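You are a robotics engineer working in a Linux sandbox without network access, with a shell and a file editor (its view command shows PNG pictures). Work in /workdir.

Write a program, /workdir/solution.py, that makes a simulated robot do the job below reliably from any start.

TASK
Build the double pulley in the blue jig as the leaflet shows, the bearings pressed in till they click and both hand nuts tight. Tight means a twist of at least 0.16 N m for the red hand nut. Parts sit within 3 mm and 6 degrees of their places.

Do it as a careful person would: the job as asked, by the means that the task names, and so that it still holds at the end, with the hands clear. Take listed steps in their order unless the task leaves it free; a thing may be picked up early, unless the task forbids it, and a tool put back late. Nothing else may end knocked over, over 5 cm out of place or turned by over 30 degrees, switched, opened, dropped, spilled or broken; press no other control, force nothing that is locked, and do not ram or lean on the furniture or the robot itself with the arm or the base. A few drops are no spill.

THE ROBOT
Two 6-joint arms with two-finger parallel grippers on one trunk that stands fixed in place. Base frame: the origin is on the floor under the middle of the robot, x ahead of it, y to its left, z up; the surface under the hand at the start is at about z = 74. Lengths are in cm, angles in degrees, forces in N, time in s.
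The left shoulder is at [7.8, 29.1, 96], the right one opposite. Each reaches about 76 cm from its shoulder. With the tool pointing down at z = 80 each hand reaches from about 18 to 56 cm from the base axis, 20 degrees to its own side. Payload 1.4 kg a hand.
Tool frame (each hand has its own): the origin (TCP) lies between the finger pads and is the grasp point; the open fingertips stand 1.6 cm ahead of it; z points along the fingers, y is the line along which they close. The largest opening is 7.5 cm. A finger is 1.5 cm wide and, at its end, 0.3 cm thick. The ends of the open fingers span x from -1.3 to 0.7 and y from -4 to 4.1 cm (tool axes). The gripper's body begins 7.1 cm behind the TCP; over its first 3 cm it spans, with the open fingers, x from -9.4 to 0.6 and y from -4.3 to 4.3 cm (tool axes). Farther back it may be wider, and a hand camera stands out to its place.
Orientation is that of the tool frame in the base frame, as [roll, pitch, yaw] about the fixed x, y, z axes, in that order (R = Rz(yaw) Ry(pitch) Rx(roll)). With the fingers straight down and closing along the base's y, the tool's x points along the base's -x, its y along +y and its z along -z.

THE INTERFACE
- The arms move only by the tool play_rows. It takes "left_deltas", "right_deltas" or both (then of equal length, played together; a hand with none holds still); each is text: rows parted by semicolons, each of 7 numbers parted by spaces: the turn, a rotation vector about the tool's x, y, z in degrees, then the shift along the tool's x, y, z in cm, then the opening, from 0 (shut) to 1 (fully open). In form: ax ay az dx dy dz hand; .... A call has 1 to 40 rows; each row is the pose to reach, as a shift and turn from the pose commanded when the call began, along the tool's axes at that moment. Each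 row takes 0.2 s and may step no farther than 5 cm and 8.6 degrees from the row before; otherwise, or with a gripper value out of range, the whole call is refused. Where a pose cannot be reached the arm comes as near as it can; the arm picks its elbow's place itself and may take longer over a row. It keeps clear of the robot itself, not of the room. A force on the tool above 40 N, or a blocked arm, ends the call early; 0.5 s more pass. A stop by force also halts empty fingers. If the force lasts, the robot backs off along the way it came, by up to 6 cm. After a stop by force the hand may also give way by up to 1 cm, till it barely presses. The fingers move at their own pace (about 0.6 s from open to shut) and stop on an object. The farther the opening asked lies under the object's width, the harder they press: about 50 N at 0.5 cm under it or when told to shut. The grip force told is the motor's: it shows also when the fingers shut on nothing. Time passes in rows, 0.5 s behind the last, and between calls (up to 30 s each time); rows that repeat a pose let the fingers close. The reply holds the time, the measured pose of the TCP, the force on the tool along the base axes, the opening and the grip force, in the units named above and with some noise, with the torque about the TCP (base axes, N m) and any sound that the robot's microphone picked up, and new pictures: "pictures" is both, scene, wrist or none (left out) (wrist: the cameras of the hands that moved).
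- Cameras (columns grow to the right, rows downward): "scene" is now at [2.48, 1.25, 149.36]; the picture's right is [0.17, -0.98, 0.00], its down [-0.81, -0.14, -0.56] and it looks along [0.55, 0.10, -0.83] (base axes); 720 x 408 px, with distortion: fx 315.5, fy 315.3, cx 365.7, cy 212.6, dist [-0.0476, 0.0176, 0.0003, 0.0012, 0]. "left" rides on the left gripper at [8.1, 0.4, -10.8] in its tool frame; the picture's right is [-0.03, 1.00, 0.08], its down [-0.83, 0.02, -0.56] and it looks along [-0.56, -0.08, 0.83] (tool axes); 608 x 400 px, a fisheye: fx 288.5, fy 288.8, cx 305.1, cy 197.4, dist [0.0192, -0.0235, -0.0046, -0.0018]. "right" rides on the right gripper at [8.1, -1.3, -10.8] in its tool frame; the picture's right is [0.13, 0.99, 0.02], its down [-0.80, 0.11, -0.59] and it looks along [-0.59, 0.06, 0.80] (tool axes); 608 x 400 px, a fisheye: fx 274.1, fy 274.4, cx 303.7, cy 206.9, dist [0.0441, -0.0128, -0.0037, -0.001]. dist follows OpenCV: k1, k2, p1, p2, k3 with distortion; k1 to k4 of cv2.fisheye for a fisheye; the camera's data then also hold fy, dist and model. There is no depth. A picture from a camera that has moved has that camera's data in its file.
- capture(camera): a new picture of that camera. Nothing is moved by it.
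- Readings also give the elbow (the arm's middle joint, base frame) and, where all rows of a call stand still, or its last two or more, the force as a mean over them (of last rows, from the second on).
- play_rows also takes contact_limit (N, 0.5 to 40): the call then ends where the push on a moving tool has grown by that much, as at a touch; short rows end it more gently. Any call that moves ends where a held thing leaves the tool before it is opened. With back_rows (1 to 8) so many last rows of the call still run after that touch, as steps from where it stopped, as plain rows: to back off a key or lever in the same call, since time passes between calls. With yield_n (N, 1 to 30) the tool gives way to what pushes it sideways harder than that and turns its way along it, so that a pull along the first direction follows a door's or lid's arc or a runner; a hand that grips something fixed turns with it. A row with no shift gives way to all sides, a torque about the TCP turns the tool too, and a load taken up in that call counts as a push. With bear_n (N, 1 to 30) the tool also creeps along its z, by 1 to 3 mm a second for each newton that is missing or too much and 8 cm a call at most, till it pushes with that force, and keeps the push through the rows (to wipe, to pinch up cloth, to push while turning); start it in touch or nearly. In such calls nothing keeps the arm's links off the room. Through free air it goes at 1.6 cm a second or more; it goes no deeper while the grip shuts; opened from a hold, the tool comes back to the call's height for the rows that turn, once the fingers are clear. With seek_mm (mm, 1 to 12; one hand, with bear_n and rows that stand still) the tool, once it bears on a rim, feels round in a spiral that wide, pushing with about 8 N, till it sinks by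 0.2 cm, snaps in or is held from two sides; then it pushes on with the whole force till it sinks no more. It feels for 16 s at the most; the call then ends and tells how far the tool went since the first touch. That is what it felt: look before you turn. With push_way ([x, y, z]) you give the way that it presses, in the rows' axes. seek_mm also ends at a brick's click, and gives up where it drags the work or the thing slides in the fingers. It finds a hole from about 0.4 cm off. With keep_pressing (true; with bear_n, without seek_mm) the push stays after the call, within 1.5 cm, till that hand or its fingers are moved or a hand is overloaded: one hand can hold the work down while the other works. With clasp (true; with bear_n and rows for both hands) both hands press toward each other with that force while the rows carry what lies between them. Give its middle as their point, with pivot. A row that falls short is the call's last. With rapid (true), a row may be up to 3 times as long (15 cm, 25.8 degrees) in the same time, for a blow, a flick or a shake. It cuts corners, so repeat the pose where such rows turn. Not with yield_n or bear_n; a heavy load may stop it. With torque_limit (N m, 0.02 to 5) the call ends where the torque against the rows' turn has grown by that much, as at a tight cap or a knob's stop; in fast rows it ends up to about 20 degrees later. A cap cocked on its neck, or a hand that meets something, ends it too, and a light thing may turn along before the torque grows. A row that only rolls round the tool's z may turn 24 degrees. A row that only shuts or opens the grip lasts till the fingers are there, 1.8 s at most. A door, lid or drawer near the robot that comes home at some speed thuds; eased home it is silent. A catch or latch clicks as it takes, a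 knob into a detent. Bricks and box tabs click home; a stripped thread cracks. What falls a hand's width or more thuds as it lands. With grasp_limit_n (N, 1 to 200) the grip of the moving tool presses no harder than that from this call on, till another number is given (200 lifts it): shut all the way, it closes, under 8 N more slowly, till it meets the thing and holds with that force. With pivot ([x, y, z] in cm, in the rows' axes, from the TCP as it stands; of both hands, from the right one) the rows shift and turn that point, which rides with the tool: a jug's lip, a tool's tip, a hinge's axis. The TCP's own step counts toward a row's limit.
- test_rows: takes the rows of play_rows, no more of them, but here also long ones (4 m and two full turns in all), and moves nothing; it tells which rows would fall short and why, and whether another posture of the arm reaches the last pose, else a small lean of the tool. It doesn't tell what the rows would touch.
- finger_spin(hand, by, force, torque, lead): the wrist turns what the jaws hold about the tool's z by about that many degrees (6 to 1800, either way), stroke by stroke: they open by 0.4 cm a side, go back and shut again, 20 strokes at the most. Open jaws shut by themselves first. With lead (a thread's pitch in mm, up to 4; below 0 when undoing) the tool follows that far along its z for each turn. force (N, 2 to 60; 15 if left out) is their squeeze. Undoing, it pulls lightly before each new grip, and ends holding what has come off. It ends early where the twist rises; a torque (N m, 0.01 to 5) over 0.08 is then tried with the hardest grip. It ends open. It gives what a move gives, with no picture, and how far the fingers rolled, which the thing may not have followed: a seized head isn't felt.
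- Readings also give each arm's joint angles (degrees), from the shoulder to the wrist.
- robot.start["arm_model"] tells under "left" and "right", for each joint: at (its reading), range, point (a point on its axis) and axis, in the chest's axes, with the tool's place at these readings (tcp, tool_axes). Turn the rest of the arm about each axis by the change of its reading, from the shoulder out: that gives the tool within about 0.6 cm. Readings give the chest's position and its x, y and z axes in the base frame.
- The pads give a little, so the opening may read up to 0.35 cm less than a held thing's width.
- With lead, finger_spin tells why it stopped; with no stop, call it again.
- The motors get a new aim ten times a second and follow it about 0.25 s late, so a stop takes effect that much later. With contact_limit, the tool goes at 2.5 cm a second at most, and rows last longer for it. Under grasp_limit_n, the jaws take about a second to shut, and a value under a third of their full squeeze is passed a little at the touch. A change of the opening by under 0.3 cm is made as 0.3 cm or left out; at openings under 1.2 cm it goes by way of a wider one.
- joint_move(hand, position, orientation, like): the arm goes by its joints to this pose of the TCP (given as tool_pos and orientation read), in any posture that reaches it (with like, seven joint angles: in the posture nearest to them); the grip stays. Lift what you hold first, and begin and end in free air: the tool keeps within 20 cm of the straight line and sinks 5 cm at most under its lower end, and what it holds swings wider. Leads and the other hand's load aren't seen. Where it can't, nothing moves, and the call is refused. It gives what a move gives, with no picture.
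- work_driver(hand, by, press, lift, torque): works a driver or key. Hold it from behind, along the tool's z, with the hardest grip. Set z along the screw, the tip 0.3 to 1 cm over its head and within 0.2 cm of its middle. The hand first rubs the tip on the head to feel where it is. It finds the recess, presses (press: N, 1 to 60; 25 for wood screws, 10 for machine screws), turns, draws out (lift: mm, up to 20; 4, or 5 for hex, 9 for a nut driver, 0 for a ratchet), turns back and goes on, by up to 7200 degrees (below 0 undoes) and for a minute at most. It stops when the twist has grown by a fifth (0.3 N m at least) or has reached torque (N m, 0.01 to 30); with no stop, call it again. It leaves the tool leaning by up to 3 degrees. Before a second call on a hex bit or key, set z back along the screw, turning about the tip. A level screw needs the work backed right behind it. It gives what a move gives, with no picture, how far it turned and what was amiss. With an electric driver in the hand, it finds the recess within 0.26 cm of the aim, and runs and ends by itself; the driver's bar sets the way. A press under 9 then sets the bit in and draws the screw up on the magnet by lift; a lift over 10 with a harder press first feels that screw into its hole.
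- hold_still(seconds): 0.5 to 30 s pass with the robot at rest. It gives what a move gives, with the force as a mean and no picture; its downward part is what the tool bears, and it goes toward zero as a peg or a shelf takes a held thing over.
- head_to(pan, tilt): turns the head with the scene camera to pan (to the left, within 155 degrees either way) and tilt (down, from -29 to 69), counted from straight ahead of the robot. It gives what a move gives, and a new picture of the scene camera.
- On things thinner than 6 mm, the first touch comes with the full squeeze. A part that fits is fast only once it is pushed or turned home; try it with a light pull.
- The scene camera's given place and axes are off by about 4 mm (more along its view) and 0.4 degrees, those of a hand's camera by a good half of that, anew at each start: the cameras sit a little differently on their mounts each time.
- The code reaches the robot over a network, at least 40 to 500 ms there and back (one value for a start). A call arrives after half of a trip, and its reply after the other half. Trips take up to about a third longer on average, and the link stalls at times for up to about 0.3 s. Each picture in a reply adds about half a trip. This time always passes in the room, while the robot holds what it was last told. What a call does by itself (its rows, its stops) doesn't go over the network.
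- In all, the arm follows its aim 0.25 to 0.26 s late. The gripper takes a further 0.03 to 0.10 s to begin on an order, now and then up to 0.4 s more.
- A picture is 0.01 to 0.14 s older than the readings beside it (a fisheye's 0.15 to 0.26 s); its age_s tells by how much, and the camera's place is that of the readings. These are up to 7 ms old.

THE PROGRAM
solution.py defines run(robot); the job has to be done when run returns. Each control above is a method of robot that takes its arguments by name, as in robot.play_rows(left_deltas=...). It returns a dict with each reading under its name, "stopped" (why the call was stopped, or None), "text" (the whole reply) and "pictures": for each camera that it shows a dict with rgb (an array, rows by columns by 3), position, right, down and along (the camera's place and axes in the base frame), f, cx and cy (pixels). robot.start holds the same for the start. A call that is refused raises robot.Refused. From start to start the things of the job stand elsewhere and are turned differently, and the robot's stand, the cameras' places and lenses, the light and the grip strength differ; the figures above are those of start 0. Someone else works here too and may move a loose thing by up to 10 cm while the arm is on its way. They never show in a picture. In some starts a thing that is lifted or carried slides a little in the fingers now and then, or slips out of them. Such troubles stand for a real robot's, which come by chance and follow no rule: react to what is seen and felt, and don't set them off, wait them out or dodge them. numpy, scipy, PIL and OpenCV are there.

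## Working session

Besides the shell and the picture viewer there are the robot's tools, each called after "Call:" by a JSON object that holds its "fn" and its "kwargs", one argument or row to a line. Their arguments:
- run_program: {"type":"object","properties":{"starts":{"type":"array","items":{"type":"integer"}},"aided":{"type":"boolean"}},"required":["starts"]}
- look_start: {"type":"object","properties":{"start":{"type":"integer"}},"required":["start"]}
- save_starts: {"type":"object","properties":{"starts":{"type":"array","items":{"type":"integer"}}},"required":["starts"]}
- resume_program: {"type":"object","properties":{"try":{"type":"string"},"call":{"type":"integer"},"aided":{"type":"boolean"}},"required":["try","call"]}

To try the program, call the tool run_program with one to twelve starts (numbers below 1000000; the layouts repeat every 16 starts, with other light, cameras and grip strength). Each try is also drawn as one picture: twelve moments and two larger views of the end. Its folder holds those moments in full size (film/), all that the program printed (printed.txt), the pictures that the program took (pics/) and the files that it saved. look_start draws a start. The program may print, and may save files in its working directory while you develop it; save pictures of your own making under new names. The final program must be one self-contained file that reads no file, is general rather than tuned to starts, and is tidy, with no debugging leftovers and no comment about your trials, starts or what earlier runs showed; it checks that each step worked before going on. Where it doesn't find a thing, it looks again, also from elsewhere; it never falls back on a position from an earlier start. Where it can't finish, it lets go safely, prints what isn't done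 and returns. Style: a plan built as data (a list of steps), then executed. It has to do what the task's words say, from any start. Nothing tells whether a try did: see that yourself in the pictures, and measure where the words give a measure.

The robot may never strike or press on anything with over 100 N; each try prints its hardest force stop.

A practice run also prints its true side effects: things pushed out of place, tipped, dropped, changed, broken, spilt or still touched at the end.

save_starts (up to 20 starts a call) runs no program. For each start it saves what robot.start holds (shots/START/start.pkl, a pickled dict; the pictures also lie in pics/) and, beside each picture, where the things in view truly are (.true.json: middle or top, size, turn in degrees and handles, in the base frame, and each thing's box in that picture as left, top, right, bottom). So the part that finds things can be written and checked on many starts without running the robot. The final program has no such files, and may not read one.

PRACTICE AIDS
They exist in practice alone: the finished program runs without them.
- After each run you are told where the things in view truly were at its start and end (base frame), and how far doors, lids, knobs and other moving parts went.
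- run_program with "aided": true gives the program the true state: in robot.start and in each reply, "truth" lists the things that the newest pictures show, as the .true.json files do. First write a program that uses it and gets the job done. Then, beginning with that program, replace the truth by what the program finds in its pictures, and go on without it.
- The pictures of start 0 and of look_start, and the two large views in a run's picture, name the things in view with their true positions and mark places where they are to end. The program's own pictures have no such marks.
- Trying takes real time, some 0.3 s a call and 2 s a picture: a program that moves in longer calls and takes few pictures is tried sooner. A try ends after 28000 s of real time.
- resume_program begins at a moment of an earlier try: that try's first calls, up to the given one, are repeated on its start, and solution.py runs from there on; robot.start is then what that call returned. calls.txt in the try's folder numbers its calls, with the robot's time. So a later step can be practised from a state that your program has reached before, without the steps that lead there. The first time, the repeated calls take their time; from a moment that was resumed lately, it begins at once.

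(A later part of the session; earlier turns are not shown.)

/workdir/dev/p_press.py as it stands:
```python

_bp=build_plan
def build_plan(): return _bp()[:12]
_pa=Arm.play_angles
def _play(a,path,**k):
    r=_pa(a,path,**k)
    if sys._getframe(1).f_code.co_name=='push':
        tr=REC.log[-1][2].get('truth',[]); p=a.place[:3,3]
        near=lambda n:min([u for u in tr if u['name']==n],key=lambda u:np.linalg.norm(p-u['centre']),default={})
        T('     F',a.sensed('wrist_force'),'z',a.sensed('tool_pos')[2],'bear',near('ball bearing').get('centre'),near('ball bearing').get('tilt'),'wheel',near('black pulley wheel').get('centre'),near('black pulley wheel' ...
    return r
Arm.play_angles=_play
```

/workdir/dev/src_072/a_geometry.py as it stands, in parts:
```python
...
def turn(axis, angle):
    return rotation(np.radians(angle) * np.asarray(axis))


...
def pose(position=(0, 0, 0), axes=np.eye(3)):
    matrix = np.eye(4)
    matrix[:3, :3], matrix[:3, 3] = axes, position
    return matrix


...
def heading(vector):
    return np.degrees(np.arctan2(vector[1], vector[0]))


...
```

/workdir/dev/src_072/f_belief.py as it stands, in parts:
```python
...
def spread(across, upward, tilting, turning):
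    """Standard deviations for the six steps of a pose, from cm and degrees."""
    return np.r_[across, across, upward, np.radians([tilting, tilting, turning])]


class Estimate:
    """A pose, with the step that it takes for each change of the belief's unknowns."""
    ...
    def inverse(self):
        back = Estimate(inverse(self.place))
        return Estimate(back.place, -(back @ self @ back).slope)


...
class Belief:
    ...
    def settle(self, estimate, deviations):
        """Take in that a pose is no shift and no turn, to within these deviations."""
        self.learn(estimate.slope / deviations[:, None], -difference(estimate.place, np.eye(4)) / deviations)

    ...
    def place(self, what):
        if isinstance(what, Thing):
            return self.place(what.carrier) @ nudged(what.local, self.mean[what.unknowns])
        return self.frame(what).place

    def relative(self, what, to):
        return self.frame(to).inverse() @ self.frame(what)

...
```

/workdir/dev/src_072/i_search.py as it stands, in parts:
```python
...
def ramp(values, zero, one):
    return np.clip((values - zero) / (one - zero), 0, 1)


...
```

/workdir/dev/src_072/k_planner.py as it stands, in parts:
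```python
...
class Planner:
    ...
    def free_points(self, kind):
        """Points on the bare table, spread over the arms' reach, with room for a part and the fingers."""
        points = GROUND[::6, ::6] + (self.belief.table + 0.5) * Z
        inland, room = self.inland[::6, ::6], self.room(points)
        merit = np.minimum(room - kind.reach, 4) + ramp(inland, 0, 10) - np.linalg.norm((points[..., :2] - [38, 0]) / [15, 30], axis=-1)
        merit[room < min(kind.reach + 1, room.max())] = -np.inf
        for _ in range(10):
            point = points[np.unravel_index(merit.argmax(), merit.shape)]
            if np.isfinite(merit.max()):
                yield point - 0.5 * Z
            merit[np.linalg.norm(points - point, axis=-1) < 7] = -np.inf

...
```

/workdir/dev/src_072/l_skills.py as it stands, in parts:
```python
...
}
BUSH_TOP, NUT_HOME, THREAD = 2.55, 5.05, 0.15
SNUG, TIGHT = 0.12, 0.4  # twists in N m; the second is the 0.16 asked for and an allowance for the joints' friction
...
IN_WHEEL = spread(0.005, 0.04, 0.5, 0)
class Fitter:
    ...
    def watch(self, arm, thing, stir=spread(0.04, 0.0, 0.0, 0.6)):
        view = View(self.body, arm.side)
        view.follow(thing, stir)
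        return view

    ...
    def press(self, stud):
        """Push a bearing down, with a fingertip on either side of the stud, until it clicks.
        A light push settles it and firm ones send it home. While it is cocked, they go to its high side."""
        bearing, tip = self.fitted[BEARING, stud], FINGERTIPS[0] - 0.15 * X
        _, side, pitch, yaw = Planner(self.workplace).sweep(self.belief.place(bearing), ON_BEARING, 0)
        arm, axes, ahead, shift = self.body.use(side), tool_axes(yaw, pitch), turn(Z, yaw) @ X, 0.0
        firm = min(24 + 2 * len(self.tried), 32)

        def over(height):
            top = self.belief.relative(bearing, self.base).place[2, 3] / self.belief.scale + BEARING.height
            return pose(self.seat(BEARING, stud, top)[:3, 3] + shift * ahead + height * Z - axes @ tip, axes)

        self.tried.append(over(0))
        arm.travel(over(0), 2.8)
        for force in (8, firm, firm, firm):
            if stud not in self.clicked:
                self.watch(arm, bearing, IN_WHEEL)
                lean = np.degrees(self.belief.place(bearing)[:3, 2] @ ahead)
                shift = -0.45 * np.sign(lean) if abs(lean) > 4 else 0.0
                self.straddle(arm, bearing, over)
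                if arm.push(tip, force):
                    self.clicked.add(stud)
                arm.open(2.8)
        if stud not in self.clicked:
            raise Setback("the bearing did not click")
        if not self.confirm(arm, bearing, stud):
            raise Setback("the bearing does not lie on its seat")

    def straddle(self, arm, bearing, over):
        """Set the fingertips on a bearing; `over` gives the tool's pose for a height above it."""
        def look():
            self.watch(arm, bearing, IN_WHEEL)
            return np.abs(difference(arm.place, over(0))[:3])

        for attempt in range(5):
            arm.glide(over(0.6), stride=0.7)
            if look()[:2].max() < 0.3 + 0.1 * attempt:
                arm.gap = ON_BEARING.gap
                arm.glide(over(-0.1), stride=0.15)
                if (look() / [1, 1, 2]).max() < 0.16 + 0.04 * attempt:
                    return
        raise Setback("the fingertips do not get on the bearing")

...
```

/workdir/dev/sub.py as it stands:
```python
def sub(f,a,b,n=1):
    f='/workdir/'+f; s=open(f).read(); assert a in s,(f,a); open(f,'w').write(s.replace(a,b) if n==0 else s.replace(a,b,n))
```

```bash
cd /workdir && for s in 286 290 292 289; do echo == $s; awk '/STEP press/{f=1} f' runs/073_start$s/trace.txt | awk '/ F \[/{last=$0; if(n++==0) first=$0; if (p!="") pp=p; p=$0; next} /push/{print "      " pp; n=0; p=""} {print}' | grep -v "sweep\|confirm\|>>" | sed 's/TRUE d\[[^]]*\]//; s/![a-z]*[0-9]*:[^ ]*//g' | cut -c1-150 | head -42; done
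```

```text
== 286
245 STEP press the first bearing in till it clicks cpu 77 scale 0.962
248   press    l bear6 q0.85/1.6/65  base[4.55 -0.01 2.78] y-130.0 t1.3 pinch[-0.11 0.06 7.90] op2.79 F-1  t0
250   look     l bear6 q0.75/1.5/84  base[4.55 -0.01 2.77] y-129.9 t2.0 pinch[0.25 -0.15 2.25] op2.79 F-0  t0
252   look     l bear6 q0.75/2.0/73  base[4.56 -0.01 2.74] y-130.1 t2.7 pinch[0.30 -0.26 2.09] op1.39 F1  t0
254   look     l bear6 q0.78/1.3/69  base[4.56 -0.01 2.76] y-130.2 t2.6 pinch[0.10 0.05 2.18] op1.39 F0  t0
256   look     l bear6 q0.75/1.2/68  base[4.56 -0.02 2.75] y-130.2 t2.6 pinch[0.17 0.02 2.06] op1.39 F2  t0
      258      F [0.80 -0.50 8.70] z 81.2 bear [45.5, 6.8, 79.5] 0 wheel [45.5, 6.8, 78.6] 0
259   push 8 False
261   press    l bear6 q0.76/0.5/84  base[4.55 -0.01 2.76] y-130.3 t2.7 pinch[0.16 0.02 2.05] op2.79 F-0  t0
263   look     l bear6 q0.73/0.9/84  base[4.55 -0.01 2.76] y-130.3 t2.8 pinch[0.22 0.06 2.33] op2.79 F-0  t0
265   look     l bear6 q0.74/1.5/69  base[4.55 -0.01 2.73] y-130.4 t3.1 pinch[0.17 -0.03 2.10] op1.39 F2  t0
267   look     l bear6 q0.77/1.3/72  base[4.56 -0.02 2.73] y-130.4 t3.2 pinch[0.25 0.08 2.18] op1.39 F2  t0
269   look     l bear6 q0.77/1.5/67  base[4.56 -0.02 2.73] y-130.6 t3.2 pinch[0.19 -0.10 2.05] op1.39 F3  t0
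      273      F [0.30 -0.10 15.40] z 81.05 bear [45.6, 6.8, 79.4] 0 wheel [45.6, 6.8, 78.6] 0
274   push 24 True
277 STEP press the second bearing in till it clicks cpu 83 scale 0.963
279   press    l bear11 q0.87/2.6/66  base[-4.60 -0.04 2.83] y-39.6 t1.5 pinch[0.31 0.19 8.06] op2.79 F-1  t0
281   look     l bear11 q0.76/3.4/83  base[-4.58 -0.04 2.79] y-39.3 t1.1 pinch[0.21 -0.29 2.33] op2.79 F-1  t0
283   look     l bear11 q0.75/2.6/71  base[-4.58 -0.04 2.79] y-39.3 t2.2 pinch[0.31 -0.20 2.03] op1.39 F1  t0
      285      F [-3.10 1.70 7.30] z 81.31 bear [47.6, -1.8, 79.5] 0 wheel [47.6, -1.8, 78.6] 0
286   push 8 False
288   press    l bear11 q0.73/0.9/85  base[-4.58 -0.04 2.79] y-39.4 t2.6 pinch[0.32 -0.15 1.94] op2.79 F1  t0
290   look     l bear11 q0.77/0.9/83  base[-4.58 -0.03 2.78] y-39.4 t2.9 pinch[0.21 -0.17 2.26] op2.79 F-0  t0
292   look     l bear11 q0.73/1.3/66  base[-4.58 -0.03 2.78] y-39.5 t2.9 pinch[0.18 -0.06 1.96] op1.39 F1  t0
      296      F [-2.50 2.20 15.20] z 81.09 bear [47.6, -1.8, 79.4] 0 wheel [47.6, -1.8, 78.6] 0
297   push 24 True
== 290
240 STEP press the first bearing in till it clicks cpu 72 scale 0.986
242   press    l bear11 q0.84/0.8/65  base[4.62 0.02 3.24] y-30.4 t9.4 pinch[0.31 -0.42 7.04] op2.82 F-1  t8
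244   look     l bear11 q0.75/0.6/75  base[4.62 0.02 3.24] y-30.4 t9.2 pinch[-0.14 -0.01 2.37] op2.82 F-1  t8
246   look     l bear11 q0.82/2.3/59  base[4.59 0.04 2.78] y-30.4 t2.4 pinch[-0.12 0.20 2.19] op1.42 F-1  t0
248   look     l bear11 q0.84/1.3/60  base[4.60 0.03 2.78] y-30.3 t2.1 pinch[-0.20 0.02 2.28] op1.42 F1  t0
250   look     l bear11 q0.80/1.0/43  base[4.60 0.03 2.77] y-30.4 t2.0 pinch[-0.25 -0.01 1.86] op1.42 F1  t0
      252      F [1.00 0.30 8.10] z 80.8 bear [51.6, 4.3, 78.7] 7 wheel [51.6, 4.3, 77.8] 0
253   push 8 False
255   press    l bear11 q0.84/0.9/76  base[4.60 0.03 2.79] y-30.3 t2.0 pinch[-0.20 0.01 1.87] op2.82 F0  t0
257   look     l bear11 q0.82/1.0/77  base[4.59 0.04 2.80] y-30.3 t2.4 pinch[0.34 -0.07 2.34] op2.82 F-0  t0
259   look     l bear11 q0.68/1.6/61  base[4.59 0.04 2.80] y-30.2 t2.7 pinch[0.34 -0.11 1.84] op1.42 F-2  t0
      263      F [0.30 0.20 13.60] z 80.56 bear [51.6, 4.3, 78.6] 0 wheel [51.6, 4.3, 77.8] 0
264   push 24 True
267 STEP press the second bearing in till it clicks cpu 77 scale 0.986
269   press    l bear6 q0.81/2.3/62  base[-4.66 -0.00 2.82] y-107.9 t0.7 pinch[0.06 0.43 8.03] op2.82 F0  t0
271   look     l bear6 q0.76/2.0/78  base[-4.66 0.00 2.78] y-107.9 t0.2 pinch[0.21 0.15 2.32] op2.82 F-1  t0
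273   look     l bear6 q0.75/1.7/62  base[-4.67 -0.00 2.76] y-107.9 t0.8 pinch[0.29 0.01 1.88] op1.42 F2  t0
      275      F [5.90 -3.40 7.60] z 81.0 bear [51.0, -4.8, 78.7] 0 wheel [51.0, -4.8, 77.8] 0
276   push 8 False
278   press    l bear6 q0.76/1.1/80  base[-4.67 0.01 2.76] y-107.9 t1.1 pinch[0.34 0.05 1.94] op2.82 F-1  t0
280   look     l bear6 q0.75/0.7/78  base[-4.67 0.01 2.75] y-107.8 t1.4 pinch[-0.00 -0.11 1.84] op2.82 F0  t0
282   look     l bear6 q0.68/1.8/58  base[-4.67 0.01 2.75] y-107.9 t1.8 pinch[0.22 -0.12 1.84] op1.42 F-0  t0
      287      F [1.60 -1.10 19.20] z 80.36 bear [51.0, -4.8, 78.6] 0 wheel [51.0, -4.8, 77.8] 0
288   push 24 True
== 292
212 STEP press the first bearing in till it clicks cpu 67 scale 0.986
214   press    r bear11 q0.65/1.7/58  base[4.57 -0.08 3.25] y-40.4 t8.7 pinch[0.89 0.74 7.65] op2.81 F-0  t9
216   look     r bear11 q0.65/1.3/76  base[4.57 -0.08 3.24] y-40.5 t8.3 pinch[0.65 -0.15 2.22] op2.81 F0  t9
218   look     r bear11 q0.65/3.1/68  base[4.57 -0.07 2.65] y-40.6 t4.4 pinch[0.76 0.03 2.12] op1.41 F1  t0
220   look     r bear11 q0.65/1.0/71  base[4.58 -0.07 2.63] y-40.5 t4.7 pinch[0.86 0.02 2.22] op1.41 F-1  t0
222   look     r bear11 q0.63/1.5/67  base[4.57 -0.07 2.62] y-40.3 t5.0 pinch[0.78 -0.08 2.00] op1.41 F-0  t0
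      224      F [-3.30 0.90 7.20] z 81.88 bear [52.9, -34.2, 79.7] 0 wheel [52.9, -34.3, 78.8] 0
225   push 8 False
227   press    r bear11 q0.67/1.4/76  base[4.57 -0.07 2.57] y-40.3 t4.6 pinch[0.64 -0.11 2.01] op2.81 F1  t0
229   look     r bear11 q0.60/2.1/72  base[4.55 -0.07 2.61] y-40.4 t4.4 pinch[-0.10 -0.15 2.28] op2.81 F-1  t0
231   look     r bear11 q0.61/3.1/42  base[4.56 -0.07 2.53] y-40.4 t4.9 pinch[-0.17 0.02 2.07] op1.41 F2  t1
233   look     r bear11 q0.61/2.2/52  base[4.56 -0.07 2.52] y-40.2 t5.7 pinch[-0.01 -0.12 2.27] op1.41 F0  t0
235   look     r bear11 q0.61/2.2/47  base[4.56 -0.07 2.52] y-40.2 t6.5 pinch[-0.05 -0.04 2.07] op1.41 F2  t0
      240      F [-2.40 0.30 16.80] z 81.44 bear [52.9, -34.2, 79.6] 0 wheel [52.9, -34.2, 78.8] 0
241   push 24 True
244 STEP press the second bearing in till it clicks cpu 73 scale 0.986
246   press    r bear6 q0.53/1.5/61  base[-4.56 -0.04 3.28] y-108.6 t5.7 pinch[0.19 0.13 6.79] op2.81 F0  t8
248   look     r bear6 q0.57/3.4/76  base[-4.57 -0.04 3.22] y-108.5 t5.1 pinch[0.65 -0.04 2.18] op2.81 F-0  t8
250   look     r bear6 q0.62/1.6/70  base[-4.59 -0.05 3.02] y-108.2 t2.1 pinch[0.65 0.13 2.10] op1.41 F-1  t8
252   look     r bear6 q0.62/2.0/72  base[-4.59 -0.06 3.08] y-108.3 t3.2 pinch[0.73 -0.02 2.19] op1.41 F-1  t8
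254   look     r bear6 q0.59/3.2/60  base[-4.55 -0.02 2.48] y-108.5 t9.6 pinch[0.62 -0.05 2.17] op1.41 F0  t0
256   look     r bear6 q0.56/2.3/75  base[-4.56 -0.03 2.54] y-108.4 t7.1 pinch[0.88 -0.01 2.24] op1.41 F-0  t0
258   look     r bear6 q0.60/2.3/59  base[-4.56 -0.04 2.55] y-108.5 t8.2 pinch[0.77 -0.01 2.08] op1.41 F3  t0
      260      F [-0.60 -0.10 6.10] z 82.06 bear [48.2, -41.9, 79.7] 0 wheel [48.2, -41.9, 78.8] 0
261   push 8 False
263   press    r bear6 q0.52/1.7/77  base[-4.56 -0.04 2.56] y-108.5 t7.5 pinch[0.63 0.03 2.06] op2.81 F-0  t0
265   look     r bear6 q0.49/1.8/73  base[-4.56 -0.04 2.57] y-108.5 t6.9 pinch[-0.26 0.09 2.20] op2.81 F-0  t0
267   look     r bear6 q0.45/2.7/47  base[-4.55 -0.04 2.57] y-108.5 t7.4 pinch[-0.17 0.08 2.07] op1.41 F1  t0
269   look     r bear6 q0.49/2.7/54  base[-4.55 -0.04 2.53] y-108.6 t8.2 pinch[-0.10 -0.07 2.37] op1.41 F2  t0
271   look     r bear6 q0.48/2.9/45  base[-4.55 -0.04 2.44] y-108.7 t9.0 pinch[-0.21 -0.04 2.21] op1.41 F3  t0
273   look     r bear6 q0.50/3.4/43  base[-4.55 -0.05 2.42] y-108.8 t10.4 pinch[-0.15 -0.05 2.34] op1.41 F-0  t0
275   look     r bear6 q0.49/2.7/42  base[-4.55 -0.05 2.37] y-109.0 t11.4 pinch[-0.18 -0.00 2.26] op1.41 F4  t0
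277   look     r bear6 q0.50/2.3/39  base[-4.55 -0.05 2.35] y-109.0 t12.1 pinch[-0.19 0.02 2.31] op1.41 F0  t0
279   look     r bear6 q0.50/1.9/40  base[-4.54 -0.05 2.32] y-109.1 t12.8 pinch[-0.13 0.01 2.30] op1.41 F3  t0
281   look     r bear6 q0.53/2.2/36  base[-4.54 -0.05 2.30] y-109.2 t13.7 pinch[-0.19 0.01 2.37] op1.41 F0  t0
283   look     r bear6 q0.54/1.7/35  base[-4.54 -0.05 2.29] y-109.3 t14.4 pinch[-0.18 -0.04 2.32] op1.41 F3  t1
      289      F [-0.70 -0.20 20.70] z 81.54 bear [48.2, -41.9, 79.6] 1 wheel [48.2, -41.9, 78.8] 0
290   push 24 True
== 289
247 STEP press the first bearing in till it clicks cpu 77 scale 1.001
250   press    l bear11 q0.61/2.0/67  base[4.61 -0.08 3.14] y-110.8 t9.8 pinch[0.40 0.18 7.42] op2.77 F-1  t10
252   look     l bear11 q0.54/3.6/84  base[4.61 -0.07 3.12] y-110.3 t8.1 pinch[0.57 0.01 2.17] op2.77 F-0  t10
254   look     l bear11 q0.57/3.2/69  base[4.61 -0.07 2.71] y-110.4 t5.5 pinch[0.56 0.13 1.93] op1.37 F0  t0
256   look     l bear11 q0.59/1.2/82  base[4.59 -0.07 2.71] y-110.3 t5.1 pinch[0.73 -0.07 2.33] op1.37 F-0  t0
258   look     l bear11 q0.55/1.7/74  base[4.60 -0.07 2.69] y-110.4 t5.7 pinch[0.64 0.13 1.93] op1.37 F1  t0
      260      F [2.30 -0.60 7.20] z 80.63 bear [52.1, 8.2, 78.6] 0 wheel [52.0, 8.2, 77.7] 0
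261   push 8 False
263   press    l bear11 q0.58/2.7/85  base[4.59 -0.07 2.71] y-110.2 t5.7 pinch[0.67 0.16 1.90] op2.77 F0  t2
265   look     l bear11 q0.58/2.1/81  base[4.60 -0.07 2.68] y-110.3 t5.2 pinch[-0.09 0.21 2.21] op2.77 F-0  t0
267   look     l bear11 q0.64/1.9/53  base[4.60 -0.07 2.66] y-110.4 t5.4 pinch[-0.10 0.15 1.96] op1.37 F-0  t0
      270      F [1.70 -0.20 11.60] z 80.46 bear [52.0, 8.2, 78.5] 0 wheel [52.0, 8.2, 77.7] 0
271   push 24 True
274 STEP press the second bearing in till it clicks cpu 82 scale 1.001
278   press    r bear6 q0.75/1.5/64  base[-4.62 0.08 3.34] y-110.0 t9.6 pinch[0.19 -0.31 7.47] op2.83 F-0  t7
280   look     r bear6 q0.65/1.8/78  base[-4.63 0.07 3.34] y-110.1 t9.0 pinch[-0.20 0.19 2.50] op2.83 F0  t7
282   look     r bear6 q0.50/1.9/58  base[-4.63 0.07 3.33] y-109.9 t8.2 pinch[-0.18 0.01 2.10] op1.43 F0  t6
      284      F [0.90 0.50 7.90] z 81.29 bear [53.3, -0.9, 79.2] 6 wheel [53.4, -0.9, 77.7] 0
285   push 8 False
287   press    r bear6 q0.67/1.2/80  base[-4.63 0.07 3.34] y-110.0 t7.7 pinch[0.04 0.09 2.25] op2.83 F-1  t6
289   look     r bear6 q0.70/0.8/78  base[-4.63 0.07 3.35] y-110.0 t7.4 pinch[-0.23 -0.00 2.37] op2.83 F0  t6
291   look     r bear6 q0.47/0.8/56  base[-4.63 0.07 3.34] y-110.0 t7.2 pinch[-0.07 -0.01 2.00] op1.43 F-0  t7
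      297      F [2.10 1.30 21.10] z 79.8 bear [53.2, -0.9, 78.7] 8 wheel [53.3, -0.9, 77.7] 2
298   push 24 False
300   press    r bear6 q0.64/1.7/77  base[-4.65 0.07 2.85] y-109.9 t1.7 pinch[-0.80 0.02 1.56] op2.83 F0  t0
302   look     r bear6 q0.68/0.8/79  base[-4.64 0.07 2.86] y-109.9 t2.2 pinch[0.25 0.19 2.51] op2.83 F0  t0
304   look     r bear6 q0.57/1.3/62  base[-4.64 0.07 2.85] y-110.0 t2.3 pinch[0.34 -0.04 1.87] op1.43 F2  t0
      308      F [-1.20 -0.50 14.30] z 80.27 bear [53.3, -0.9, 78.5] 0 wheel [53.3, -0.9, 77.7] 0
309   push 24 True
```

```bash
cd /workdir && grep -n "def settle" -A12 src/f_belief.py && grep -n "def spread" -A5 src/*.py && python3 - <<'EOF'
import sys; sys.path.insert(0,'dev')
from sub import sub
sub('src/l_skills.py','''            if stud not in self.clicked:
                self.watch(arm, bearing, IN_WHEEL)
''','''            if stud not in self.clicked:
                self.watch_bearing(arm, bearing)
''')
sub('src/l_skills.py','''    def straddle(self, arm, bearing, over):
        """Set the fingertips on a bearing; `over` gives the tool's pose for a height above it."""
        def look():
            self.watch(arm, bearing, IN_WHEEL)
''','''    def watch_bearing(self, arm, bearing):
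        """See how a bearing lies on its wheel. Once it has sunk into the bore, it can only lie level."""
        self.watch(arm, bearing, IN_WHEEL)
        lie, height = self.belief.relative(bearing, self.base), BEFORE_CLICK * self.belief.scale
        if lie.place[2, 3] < height + 0.17:
            level = Estimate(pose([*lie.place[:2, 3], height], turn(Z, heading(lie.place[:3, 0]))))
            self.belief.settle(level.inverse() @ lie, spread(np.inf, 0.05, 0.4, np.inf))

    def straddle(self, arm, bearing, over):
        """Set the fingertips on a bearing; `over` gives the tool's pose for a height above it."""
        def look():
            self.watch_bearing(arm, bearing)
''')
sub('src/l_skills.py','BUSH_TOP, NUT_HOME, THREAD = 2.55, 5.05, 0.15','BUSH_TOP, BEFORE_CLICK, NUT_HOME, THREAD = 2.55, 2.76, 5.05, 0.15')
sub('src/k_planner.py','''        merit = np.minimum(room - kind.reach, 4) + ramp(inland, 0, 10) - np.linalg.norm((points[..., :2] - [38, 0]) / [15, 30], axis=-1)
''','''        remoteness = np.linalg.norm((points[..., :2] - [38, 0]) / [15, 30], axis=-1)
        merit = np.minimum(room - kind.reach, 4) + ramp(inland, 0, 10) - remoteness
''')
EOF
dev/build.sh dev/p_press.py
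```

```text
90:    def settle(self, estimate, deviations):
91-        """Take in that a pose is no shift and no turn, to within these deviations."""
92-        self.learn(estimate.slope / deviations[:, None], -difference(estimate.place, np.eye(4)) / deviations)
93-
94-    @property
95-    def scale(self):
96-        return self.mean[self.size]
97-
98-    @property
99-    def table(self):
100-        return self.mean[self.level]
101-
102-    def adjusted(self, place, block):
src/f_belief.py:12:def spread(across, upward, tilting, turning):
src/f_belief.py-13-    """Standard deviations for the six steps of a pose, from cm and degrees."""
src/f_belief.py-14-    return np.r_[across, across, upward, np.radians([tilting, tilting, turning])]
src/f_belief.py-15-
src/f_belief.py-16-
src/f_belief.py-17-class Estimate:
2463 solution.py
```

Call:
{"fn": "run_program", "kwargs": {
  "starts": [292,289,284,275,277,268],
  "aided": true
}}

```text
start 292: the program ran to its end; ended at 771 s after 378 calls; force stops 0; side effects: none; picture: runs/074_start292/film.png
truly, at the start (base frame, cm): studded side plate middle [57.5, -10.4, 77.8], turned -157.0 degrees; orange cable guard middle [28.6, -48.7, 76.6], turned -94.0 degrees; drilled side plate middle [44.6, -58.3, 76.1], turned 61.0 degrees; brass bush middle [41.5, -26.6, 75.6], turned 88.0 degrees; black pulley wheel middle [70.6, -26.1, 75.7], turned -55.0 degrees; white spacer middle [42.9, -19.9, 75.1], turned -172.0 degrees; brass bush middle [61.2, -49.7, 75.6], turned 160.0 degrees; black pulley wheel middle [35.8, -45.3, 75.7], turned 123.0 degrees; white spacer middle [47.4, -64.3, 75.1], turned 46.0 degrees; ball bearing middle [49.3, 2.1, 75.1], turned -145.0 degrees; red hand nut middle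 [30.9, -38.1, 75.8], turned -118.0 degrees; ball bearing middle [41.8, -37.3, 75.1], turned -121.0 degrees; red hand nut middle [62.3, -36.2, 75.8], turned -101.0 degrees; plate rest middle [44.2, -58.4, 75.2], turned -99.0 degrees
truly, at the end (base frame, cm): studded side plate middle [50.6, -38.0, 79.7], turned -122.0 degrees; orange cable guard middle [50.5, -38.0, 79.0], turned -122.0 degrees; drilled side plate middle [44.6, -58.3, 76.1], turned 61.0 degrees; brass bush middle [52.9, -34.2, 78.0], turned 61.0 degrees; black pulley wheel middle [48.2, -41.9, 78.8], turned -7.0 degrees; white spacer middle [42.9, -19.9, 75.1], turned -172.0 degrees; black pulley wheel middle [53.0, -34.3, 78.8], turned -180.0 degrees; white spacer middle [47.4, -64.3, 75.1], turned 46.0 degrees; ball bearing middle [48.2, -41.9, 79.6], turned 164.0 degrees; red hand nut middle [30.9, -38.1, 75.8], turned -118.0 degrees; ball bearing middle [53.0, -34.3, 79.6], turned -97.0 degrees; red hand nut middle [62.3, -36.2, 75.8], turned -101.0 degrees; plate rest middle [44.2, -58.4, 75.2], turned -99.0 degrees; leaflet middle [73.5, -60.1, 88.7], turned -124.0 degrees
To stand the guard on its pins: the right arm was stopped: stopped in row 13 (right hand): the held thing left the tool; the commanded pose is now the measured one.
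To put the second wheel on: the right arm was stopped: stopped in row 8 (right hand): the held thing left the tool; the commanded pose is now the measured one.
To put the second wheel on: the wheel does not go on.
The pulley is built.

start 289: the program ran to its end; ended at 699 s after 350 calls; force stops 0; side effects: none; picture: runs/074_start289/film.png
truly, at the start (base frame, cm): studded side plate middle [68.4, 36.3, 76.5], turned -79.0 degrees; orange cable guard middle [61.0, 4.1, 75.4], turned -94.0 degrees; drilled side plate middle [63.6, -17.7, 74.9], turned 129.0 degrees; brass bush middle [40.8, -10.3, 74.4], turned -8.0 degrees; black pulley wheel middle [37.1, -22.2, 74.5], turned -22.0 degrees; white spacer middle [35.7, -1.6, 73.9], turned 32.0 degrees; brass bush middle [52.2, -15.7, 74.4], turned 50.0 degrees; black pulley wheel middle [51.8, 39.2, 74.5], turned 120.0 degrees; white spacer middle [64.6, -30.4, 73.9], turned 3.0 degrees; ball bearing middle [38.2, 14.8, 73.9], turned -141.0 degrees; red hand nut middle [41.5, 11.4, 74.6], turned -169.0 degrees; ball bearing middle [32.1, 10.3, 73.9], turned -139.0 degrees; red hand nut middle [27.9, 33.8, 74.6], turned -88.0 degrees
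truly, at the end (base frame, cm): studded side plate middle [52.6, 3.7, 78.4], turned -82.0 degrees; orange cable guard middle [52.5, 3.7, 77.7], turned -82.0 degrees; drilled side plate middle [63.6, -17.7, 74.9], turned 129.0 degrees; black pulley wheel middle [53.2, -0.7, 77.5], turned 16.0 degrees; white spacer middle [35.7, -1.6, 73.9], turned 32.0 degrees; black pulley wheel middle [52.0, 8.0, 77.5], turned 63.0 degrees; white spacer middle [64.6, -30.4, 73.9], turned 3.0 degrees; ball bearing middle [53.2, -0.7, 78.3], turned -158.0 degrees; red hand nut middle [41.5, 11.4, 74.6], turned -169.0 degrees; ball bearing middle [52.0, 8.0, 78.3], turned -122.0 degrees; plate rest middle [63.3, -18.0, 74.0], turned -68.0 degrees; leaflet middle [79.6, 2.4, 87.0], turned -89.0 degrees
To put the first wheel on: the left arm was stopped: stopped in row 6 (left hand): the held thing left the tool; the commanded pose is now the measured one.
To put the second bearing on: the bearing is not where it was.
The pulley is built.

start 284: the program ran to its end; ended at 703 s after 297 calls; force stops 0; side effects: none; picture: runs/074_start284/film.png
truly, at the start (base frame, cm): studded side plate middle [32.8, 25.7, 77.0], turned -94.0 degrees; orange cable guard middle [47.6, 13.4, 76.0], turned 122.0 degrees; drilled side plate middle [58.6, -27.5, 75.4], turned 86.0 degrees; brass bush middle [43.9, -32.7, 75.0], turned 140.0 degrees; black pulley wheel middle [53.7, 28.4, 75.1], turned -82.0 degrees; white spacer middle [33.3, 3.0, 74.5], turned -94.0 degrees; brass bush middle [42.9, 3.6, 75.0], turned 142.0 degrees; black pulley wheel middle [64.6, 0.4, 75.1], turned 144.0 degrees; white spacer middle [55.0, -15.3, 74.5], turned 69.0 degrees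; ball bearing middle [57.4, 18.0, 74.5], turned -172.0 degrees; red hand nut middle [37.9, -21.9, 75.1], turned -77.0 degrees; ball bearing middle [49.9, -22.2, 74.5], turned -146.0 degrees; red hand nut middle [51.8, 18.2, 75.1], turned -165.0 degrees; plate rest middle [58.3, -27.1, 74.6], turned -105.0 degrees
truly, at the end (base frame, cm): studded side plate middle [49.2, -3.3, 78.9], turned -88.0 degrees; orange cable guard middle [49.2, -3.3, 78.2], turned 91.0 degrees; drilled side plate middle [58.6, -27.5, 75.4], turned 86.0 degrees; black pulley wheel middle [49.3, -7.7, 78.1], turned -137.0 degrees; white spacer middle [33.3, 3.0, 74.5], turned -94.0 degrees; black pulley wheel middle [49.1, 1.0, 78.1], turned 140.0 degrees; white spacer middle [55.0, -15.3, 74.5], turned 69.0 degrees; ball bearing middle [49.1, 1.0, 78.8], turned -179.0 degrees; red hand nut middle [37.9, -21.9, 75.1], turned -77.0 degrees; ball bearing middle [49.3, -7.7, 78.8], turned -134.0 degrees; red hand nut middle [51.8, 18.2, 75.1], turned -165.0 degrees; plate rest middle [58.3, -27.1, 74.6], turned -105.0 degrees; leaflet middle [80.0, 7.3, 87.0], turned -86.0 degrees
To put the first wheel on: the wheel does not show between the fingers.
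The pulley is built.

start 275: the program ran to its end; ended at 676 s after 334 calls; force stops 0; side effects: none; picture: runs/074_start275/film.png
truly, at the start (base frame, cm): studded side plate middle [65.0, -10.1, 77.8], turned -63.0 degrees; orange cable guard middle [36.4, 13.8, 76.7], turned -152.0 degrees; drilled side plate middle [64.2, -33.1, 76.0], turned 95.0 degrees; brass bush middle [50.3, 13.5, 75.7], turned 149.0 degrees; black pulley wheel middle [53.3, -27.6, 75.7], turned 138.0 degrees; white spacer middle [38.5, 0.4, 75.1], turned -28.0 degrees; brass bush middle [47.0, 8.6, 75.7], turned 109.0 degrees; black pulley wheel middle [49.2, -36.7, 75.7], turned 53.0 degrees; white spacer middle [35.8, -20.0, 75.1], turned -123.0 degrees; ball bearing middle [33.7, 23.0, 75.1], turned -160.0 degrees; red hand nut middle [46.5, 22.5, 75.8], turned -73.0 degrees; ball bearing middle [44.4, -8.5, 75.1], turned 109.0 degrees; red hand nut middle [39.4, -24.6, 75.8], turned 55.0 degrees; plate rest middle [63.7, -33.5, 75.2], turned -76.0 degrees
truly, at the end (base frame, cm): studded side plate middle [52.7, -8.6, 79.8], turned -89.0 degrees; orange cable guard middle [52.6, -8.7, 79.0], turned 90.0 degrees; drilled side plate middle [64.2, -33.1, 76.0], turned 95.0 degrees; brass bush middle [52.7, -13.1, 78.1], turned 90.0 degrees; black pulley wheel middle [52.6, -4.1, 78.9], turned -162.0 degrees; white spacer middle [38.5, 0.4, 75.1], turned -28.0 degrees; brass bush middle [52.6, -4.0, 78.1], turned 126.0 degrees; black pulley wheel middle [52.7, -13.1, 78.9], turned 138.0 degrees; white spacer middle [35.8, -20.0, 75.1], turned -123.0 degrees; ball bearing middle [52.7, -13.1, 79.7], turned 152.0 degrees; red hand nut middle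 [46.5, 22.5, 75.8], turned -73.0 degrees; ball bearing middle [52.6, -4.1, 79.7], turned 127.0 degrees; red hand nut middle [39.4, -24.6, 75.8], turned 55.0 degrees; plate rest middle [63.7, -33.5, 75.2], turned -76.0 degrees; leaflet middle [82.3, -15.9, 88.7], turned -93.0 degrees; yellow weight plate middle [39.4, 72.8, 78.3], turned 1.0 degrees
To put the first wheel on: the wheel does not show between the fingers.
The pulley is built.

start 277: the program ran to its end; ended at 609 s after 321 calls; force stops 0; side effects: none; picture: runs/074_start277/film.png
truly, at the start (base frame, cm): studded side plate middle [59.7, 4.7, 78.0], turned -132.0 degrees; orange cable guard middle [61.9, -22.1, 76.9], turned 30.0 degrees; drilled side plate middle [50.6, -37.9, 76.3], turned 116.0 degrees; brass bush middle [39.0, -15.8, 76.0], turned 114.0 degrees; black pulley wheel middle [43.6, 20.1, 76.0], turned 150.0 degrees; white spacer middle [30.8, -50.0, 75.5], turned -123.0 degrees; brass bush middle [36.2, -0.8, 76.0], turned 19.0 degrees; black pulley wheel middle [31.3, -33.7, 76.0], turned -33.0 degrees; white spacer middle [28.2, -27.8, 75.5], turned 120.0 degrees; ball bearing middle [62.1, -6.2, 75.5], turned 67.0 degrees; red hand nut middle [30.0, -11.6, 76.1], turned 144.0 degrees; ball bearing middle [41.3, -34.9, 75.5], turned 87.0 degrees; red hand nut middle [47.6, -58.6, 76.1], turned 95.0 degrees; plate rest middle [50.9, -38.4, 75.6], turned -75.0 degrees
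truly, at the end (base frame, cm): studded side plate middle [51.3, -16.9, 79.9], turned -100.0 degrees; orange cable guard middle [51.3, -17.0, 79.2], turned 79.0 degrees; drilled side plate middle [50.6, -37.9, 76.3], turned 116.0 degrees; black pulley wheel middle [50.6, -21.2, 79.0], turned 142.0 degrees; white spacer middle [30.8, -50.0, 75.5], turned -123.0 degrees; brass bush middle [50.5, -21.2, 78.2], turned -17.0 degrees; black pulley wheel middle [52.1, -12.6, 79.0], turned 56.0 degrees; white spacer middle [28.2, -27.8, 75.5], turned 120.0 degrees; ball bearing middle [50.6, -21.2, 79.8], turned 75.0 degrees; red hand nut middle [30.0, -11.6, 76.1], turned 144.0 degrees; ball bearing middle [52.1, -12.6, 79.8], turned 116.0 degrees; plate rest middle [50.9, -38.4, 75.6], turned -75.0 degrees; leaflet middle [83.4, -13.8, 87.7], turned -99.0 degrees; yellow weight plate middle [54.2, 65.4, 78.7], turned -11.0 degrees; red weight plate middle [55.0, 69.7, 80.5], turned -11.0 degrees; blue weight plate middle [55.8, 74.1, 79.5], turned -11.0 degrees
The pulley is built.

start 268: the program ran to its end; ended at 569 s after 288 calls; force stops 0; side effects: none; picture: runs/074_start268/film.png
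truly, at the start (base frame, cm): studded side plate middle [32.8, 25.7, 77.0], turned -94.0 degrees; orange cable guard middle [47.6, 13.4, 76.0], turned 122.0 degrees; drilled side plate middle [58.6, -27.5, 75.4], turned 86.0 degrees; brass bush middle [43.9, -32.7, 75.0], turned 140.0 degrees; black pulley wheel middle [53.7, 28.4, 75.1], turned -82.0 degrees; white spacer middle [33.3, 3.0, 74.5], turned -94.0 degrees; brass bush middle [42.9, 3.6, 75.0], turned 142.0 degrees; black pulley wheel middle [64.6, 0.4, 75.1], turned 144.0 degrees; white spacer middle [55.0, -15.3, 74.5], turned 69.0 degrees; ball bearing middle [57.4, 18.0, 74.5], turned -172.0 degrees; red hand nut middle [37.9, -21.9, 75.1], turned -77.0 degrees; ball bearing middle [49.9, -22.2, 74.5], turned -146.0 degrees; red hand nut middle [51.8, 18.2, 75.1], turned -165.0 degrees; plate rest middle [58.3, -27.1, 74.6], turned -105.0 degrees
truly, at the end (base frame, cm): studded side plate middle [49.1, -3.4, 78.9], turned -88.0 degrees; orange cable guard middle [49.1, -3.4, 78.2], turned 92.0 degrees; drilled side plate middle [58.6, -27.5, 75.4], turned 86.0 degrees; brass bush middle [49.3, -7.8, 77.3], turned 177.0 degrees; black pulley wheel middle [49.0, 0.8, 78.1], turned -136.0 degrees; white spacer middle [33.3, 3.0, 74.5], turned -94.0 degrees; black pulley wheel middle [49.3, -7.8, 78.1], turned 118.0 degrees; white spacer middle [55.0, -15.3, 74.5], turned 69.0 degrees; ball bearing middle [49.0, 0.8, 78.8], turned 173.0 degrees; red hand nut middle [37.9, -21.9, 75.1], turned -77.0 degrees; ball bearing middle [49.3, -7.8, 78.8], turned -146.0 degrees; red hand nut middle [51.8, 18.2, 75.1], turned -165.0 degrees; plate rest middle [58.3, -27.1, 74.6], turned -105.0 degrees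; yellow weight plate middle [33.6, 79.9, 77.7], turned 5.0 degrees; red weight plate middle [33.8, 82.1, 79.6], turned 2.0 degrees; leaflet middle [80.0, 7.3, 87.0], turned -86.0 degrees
The pulley is built.
```

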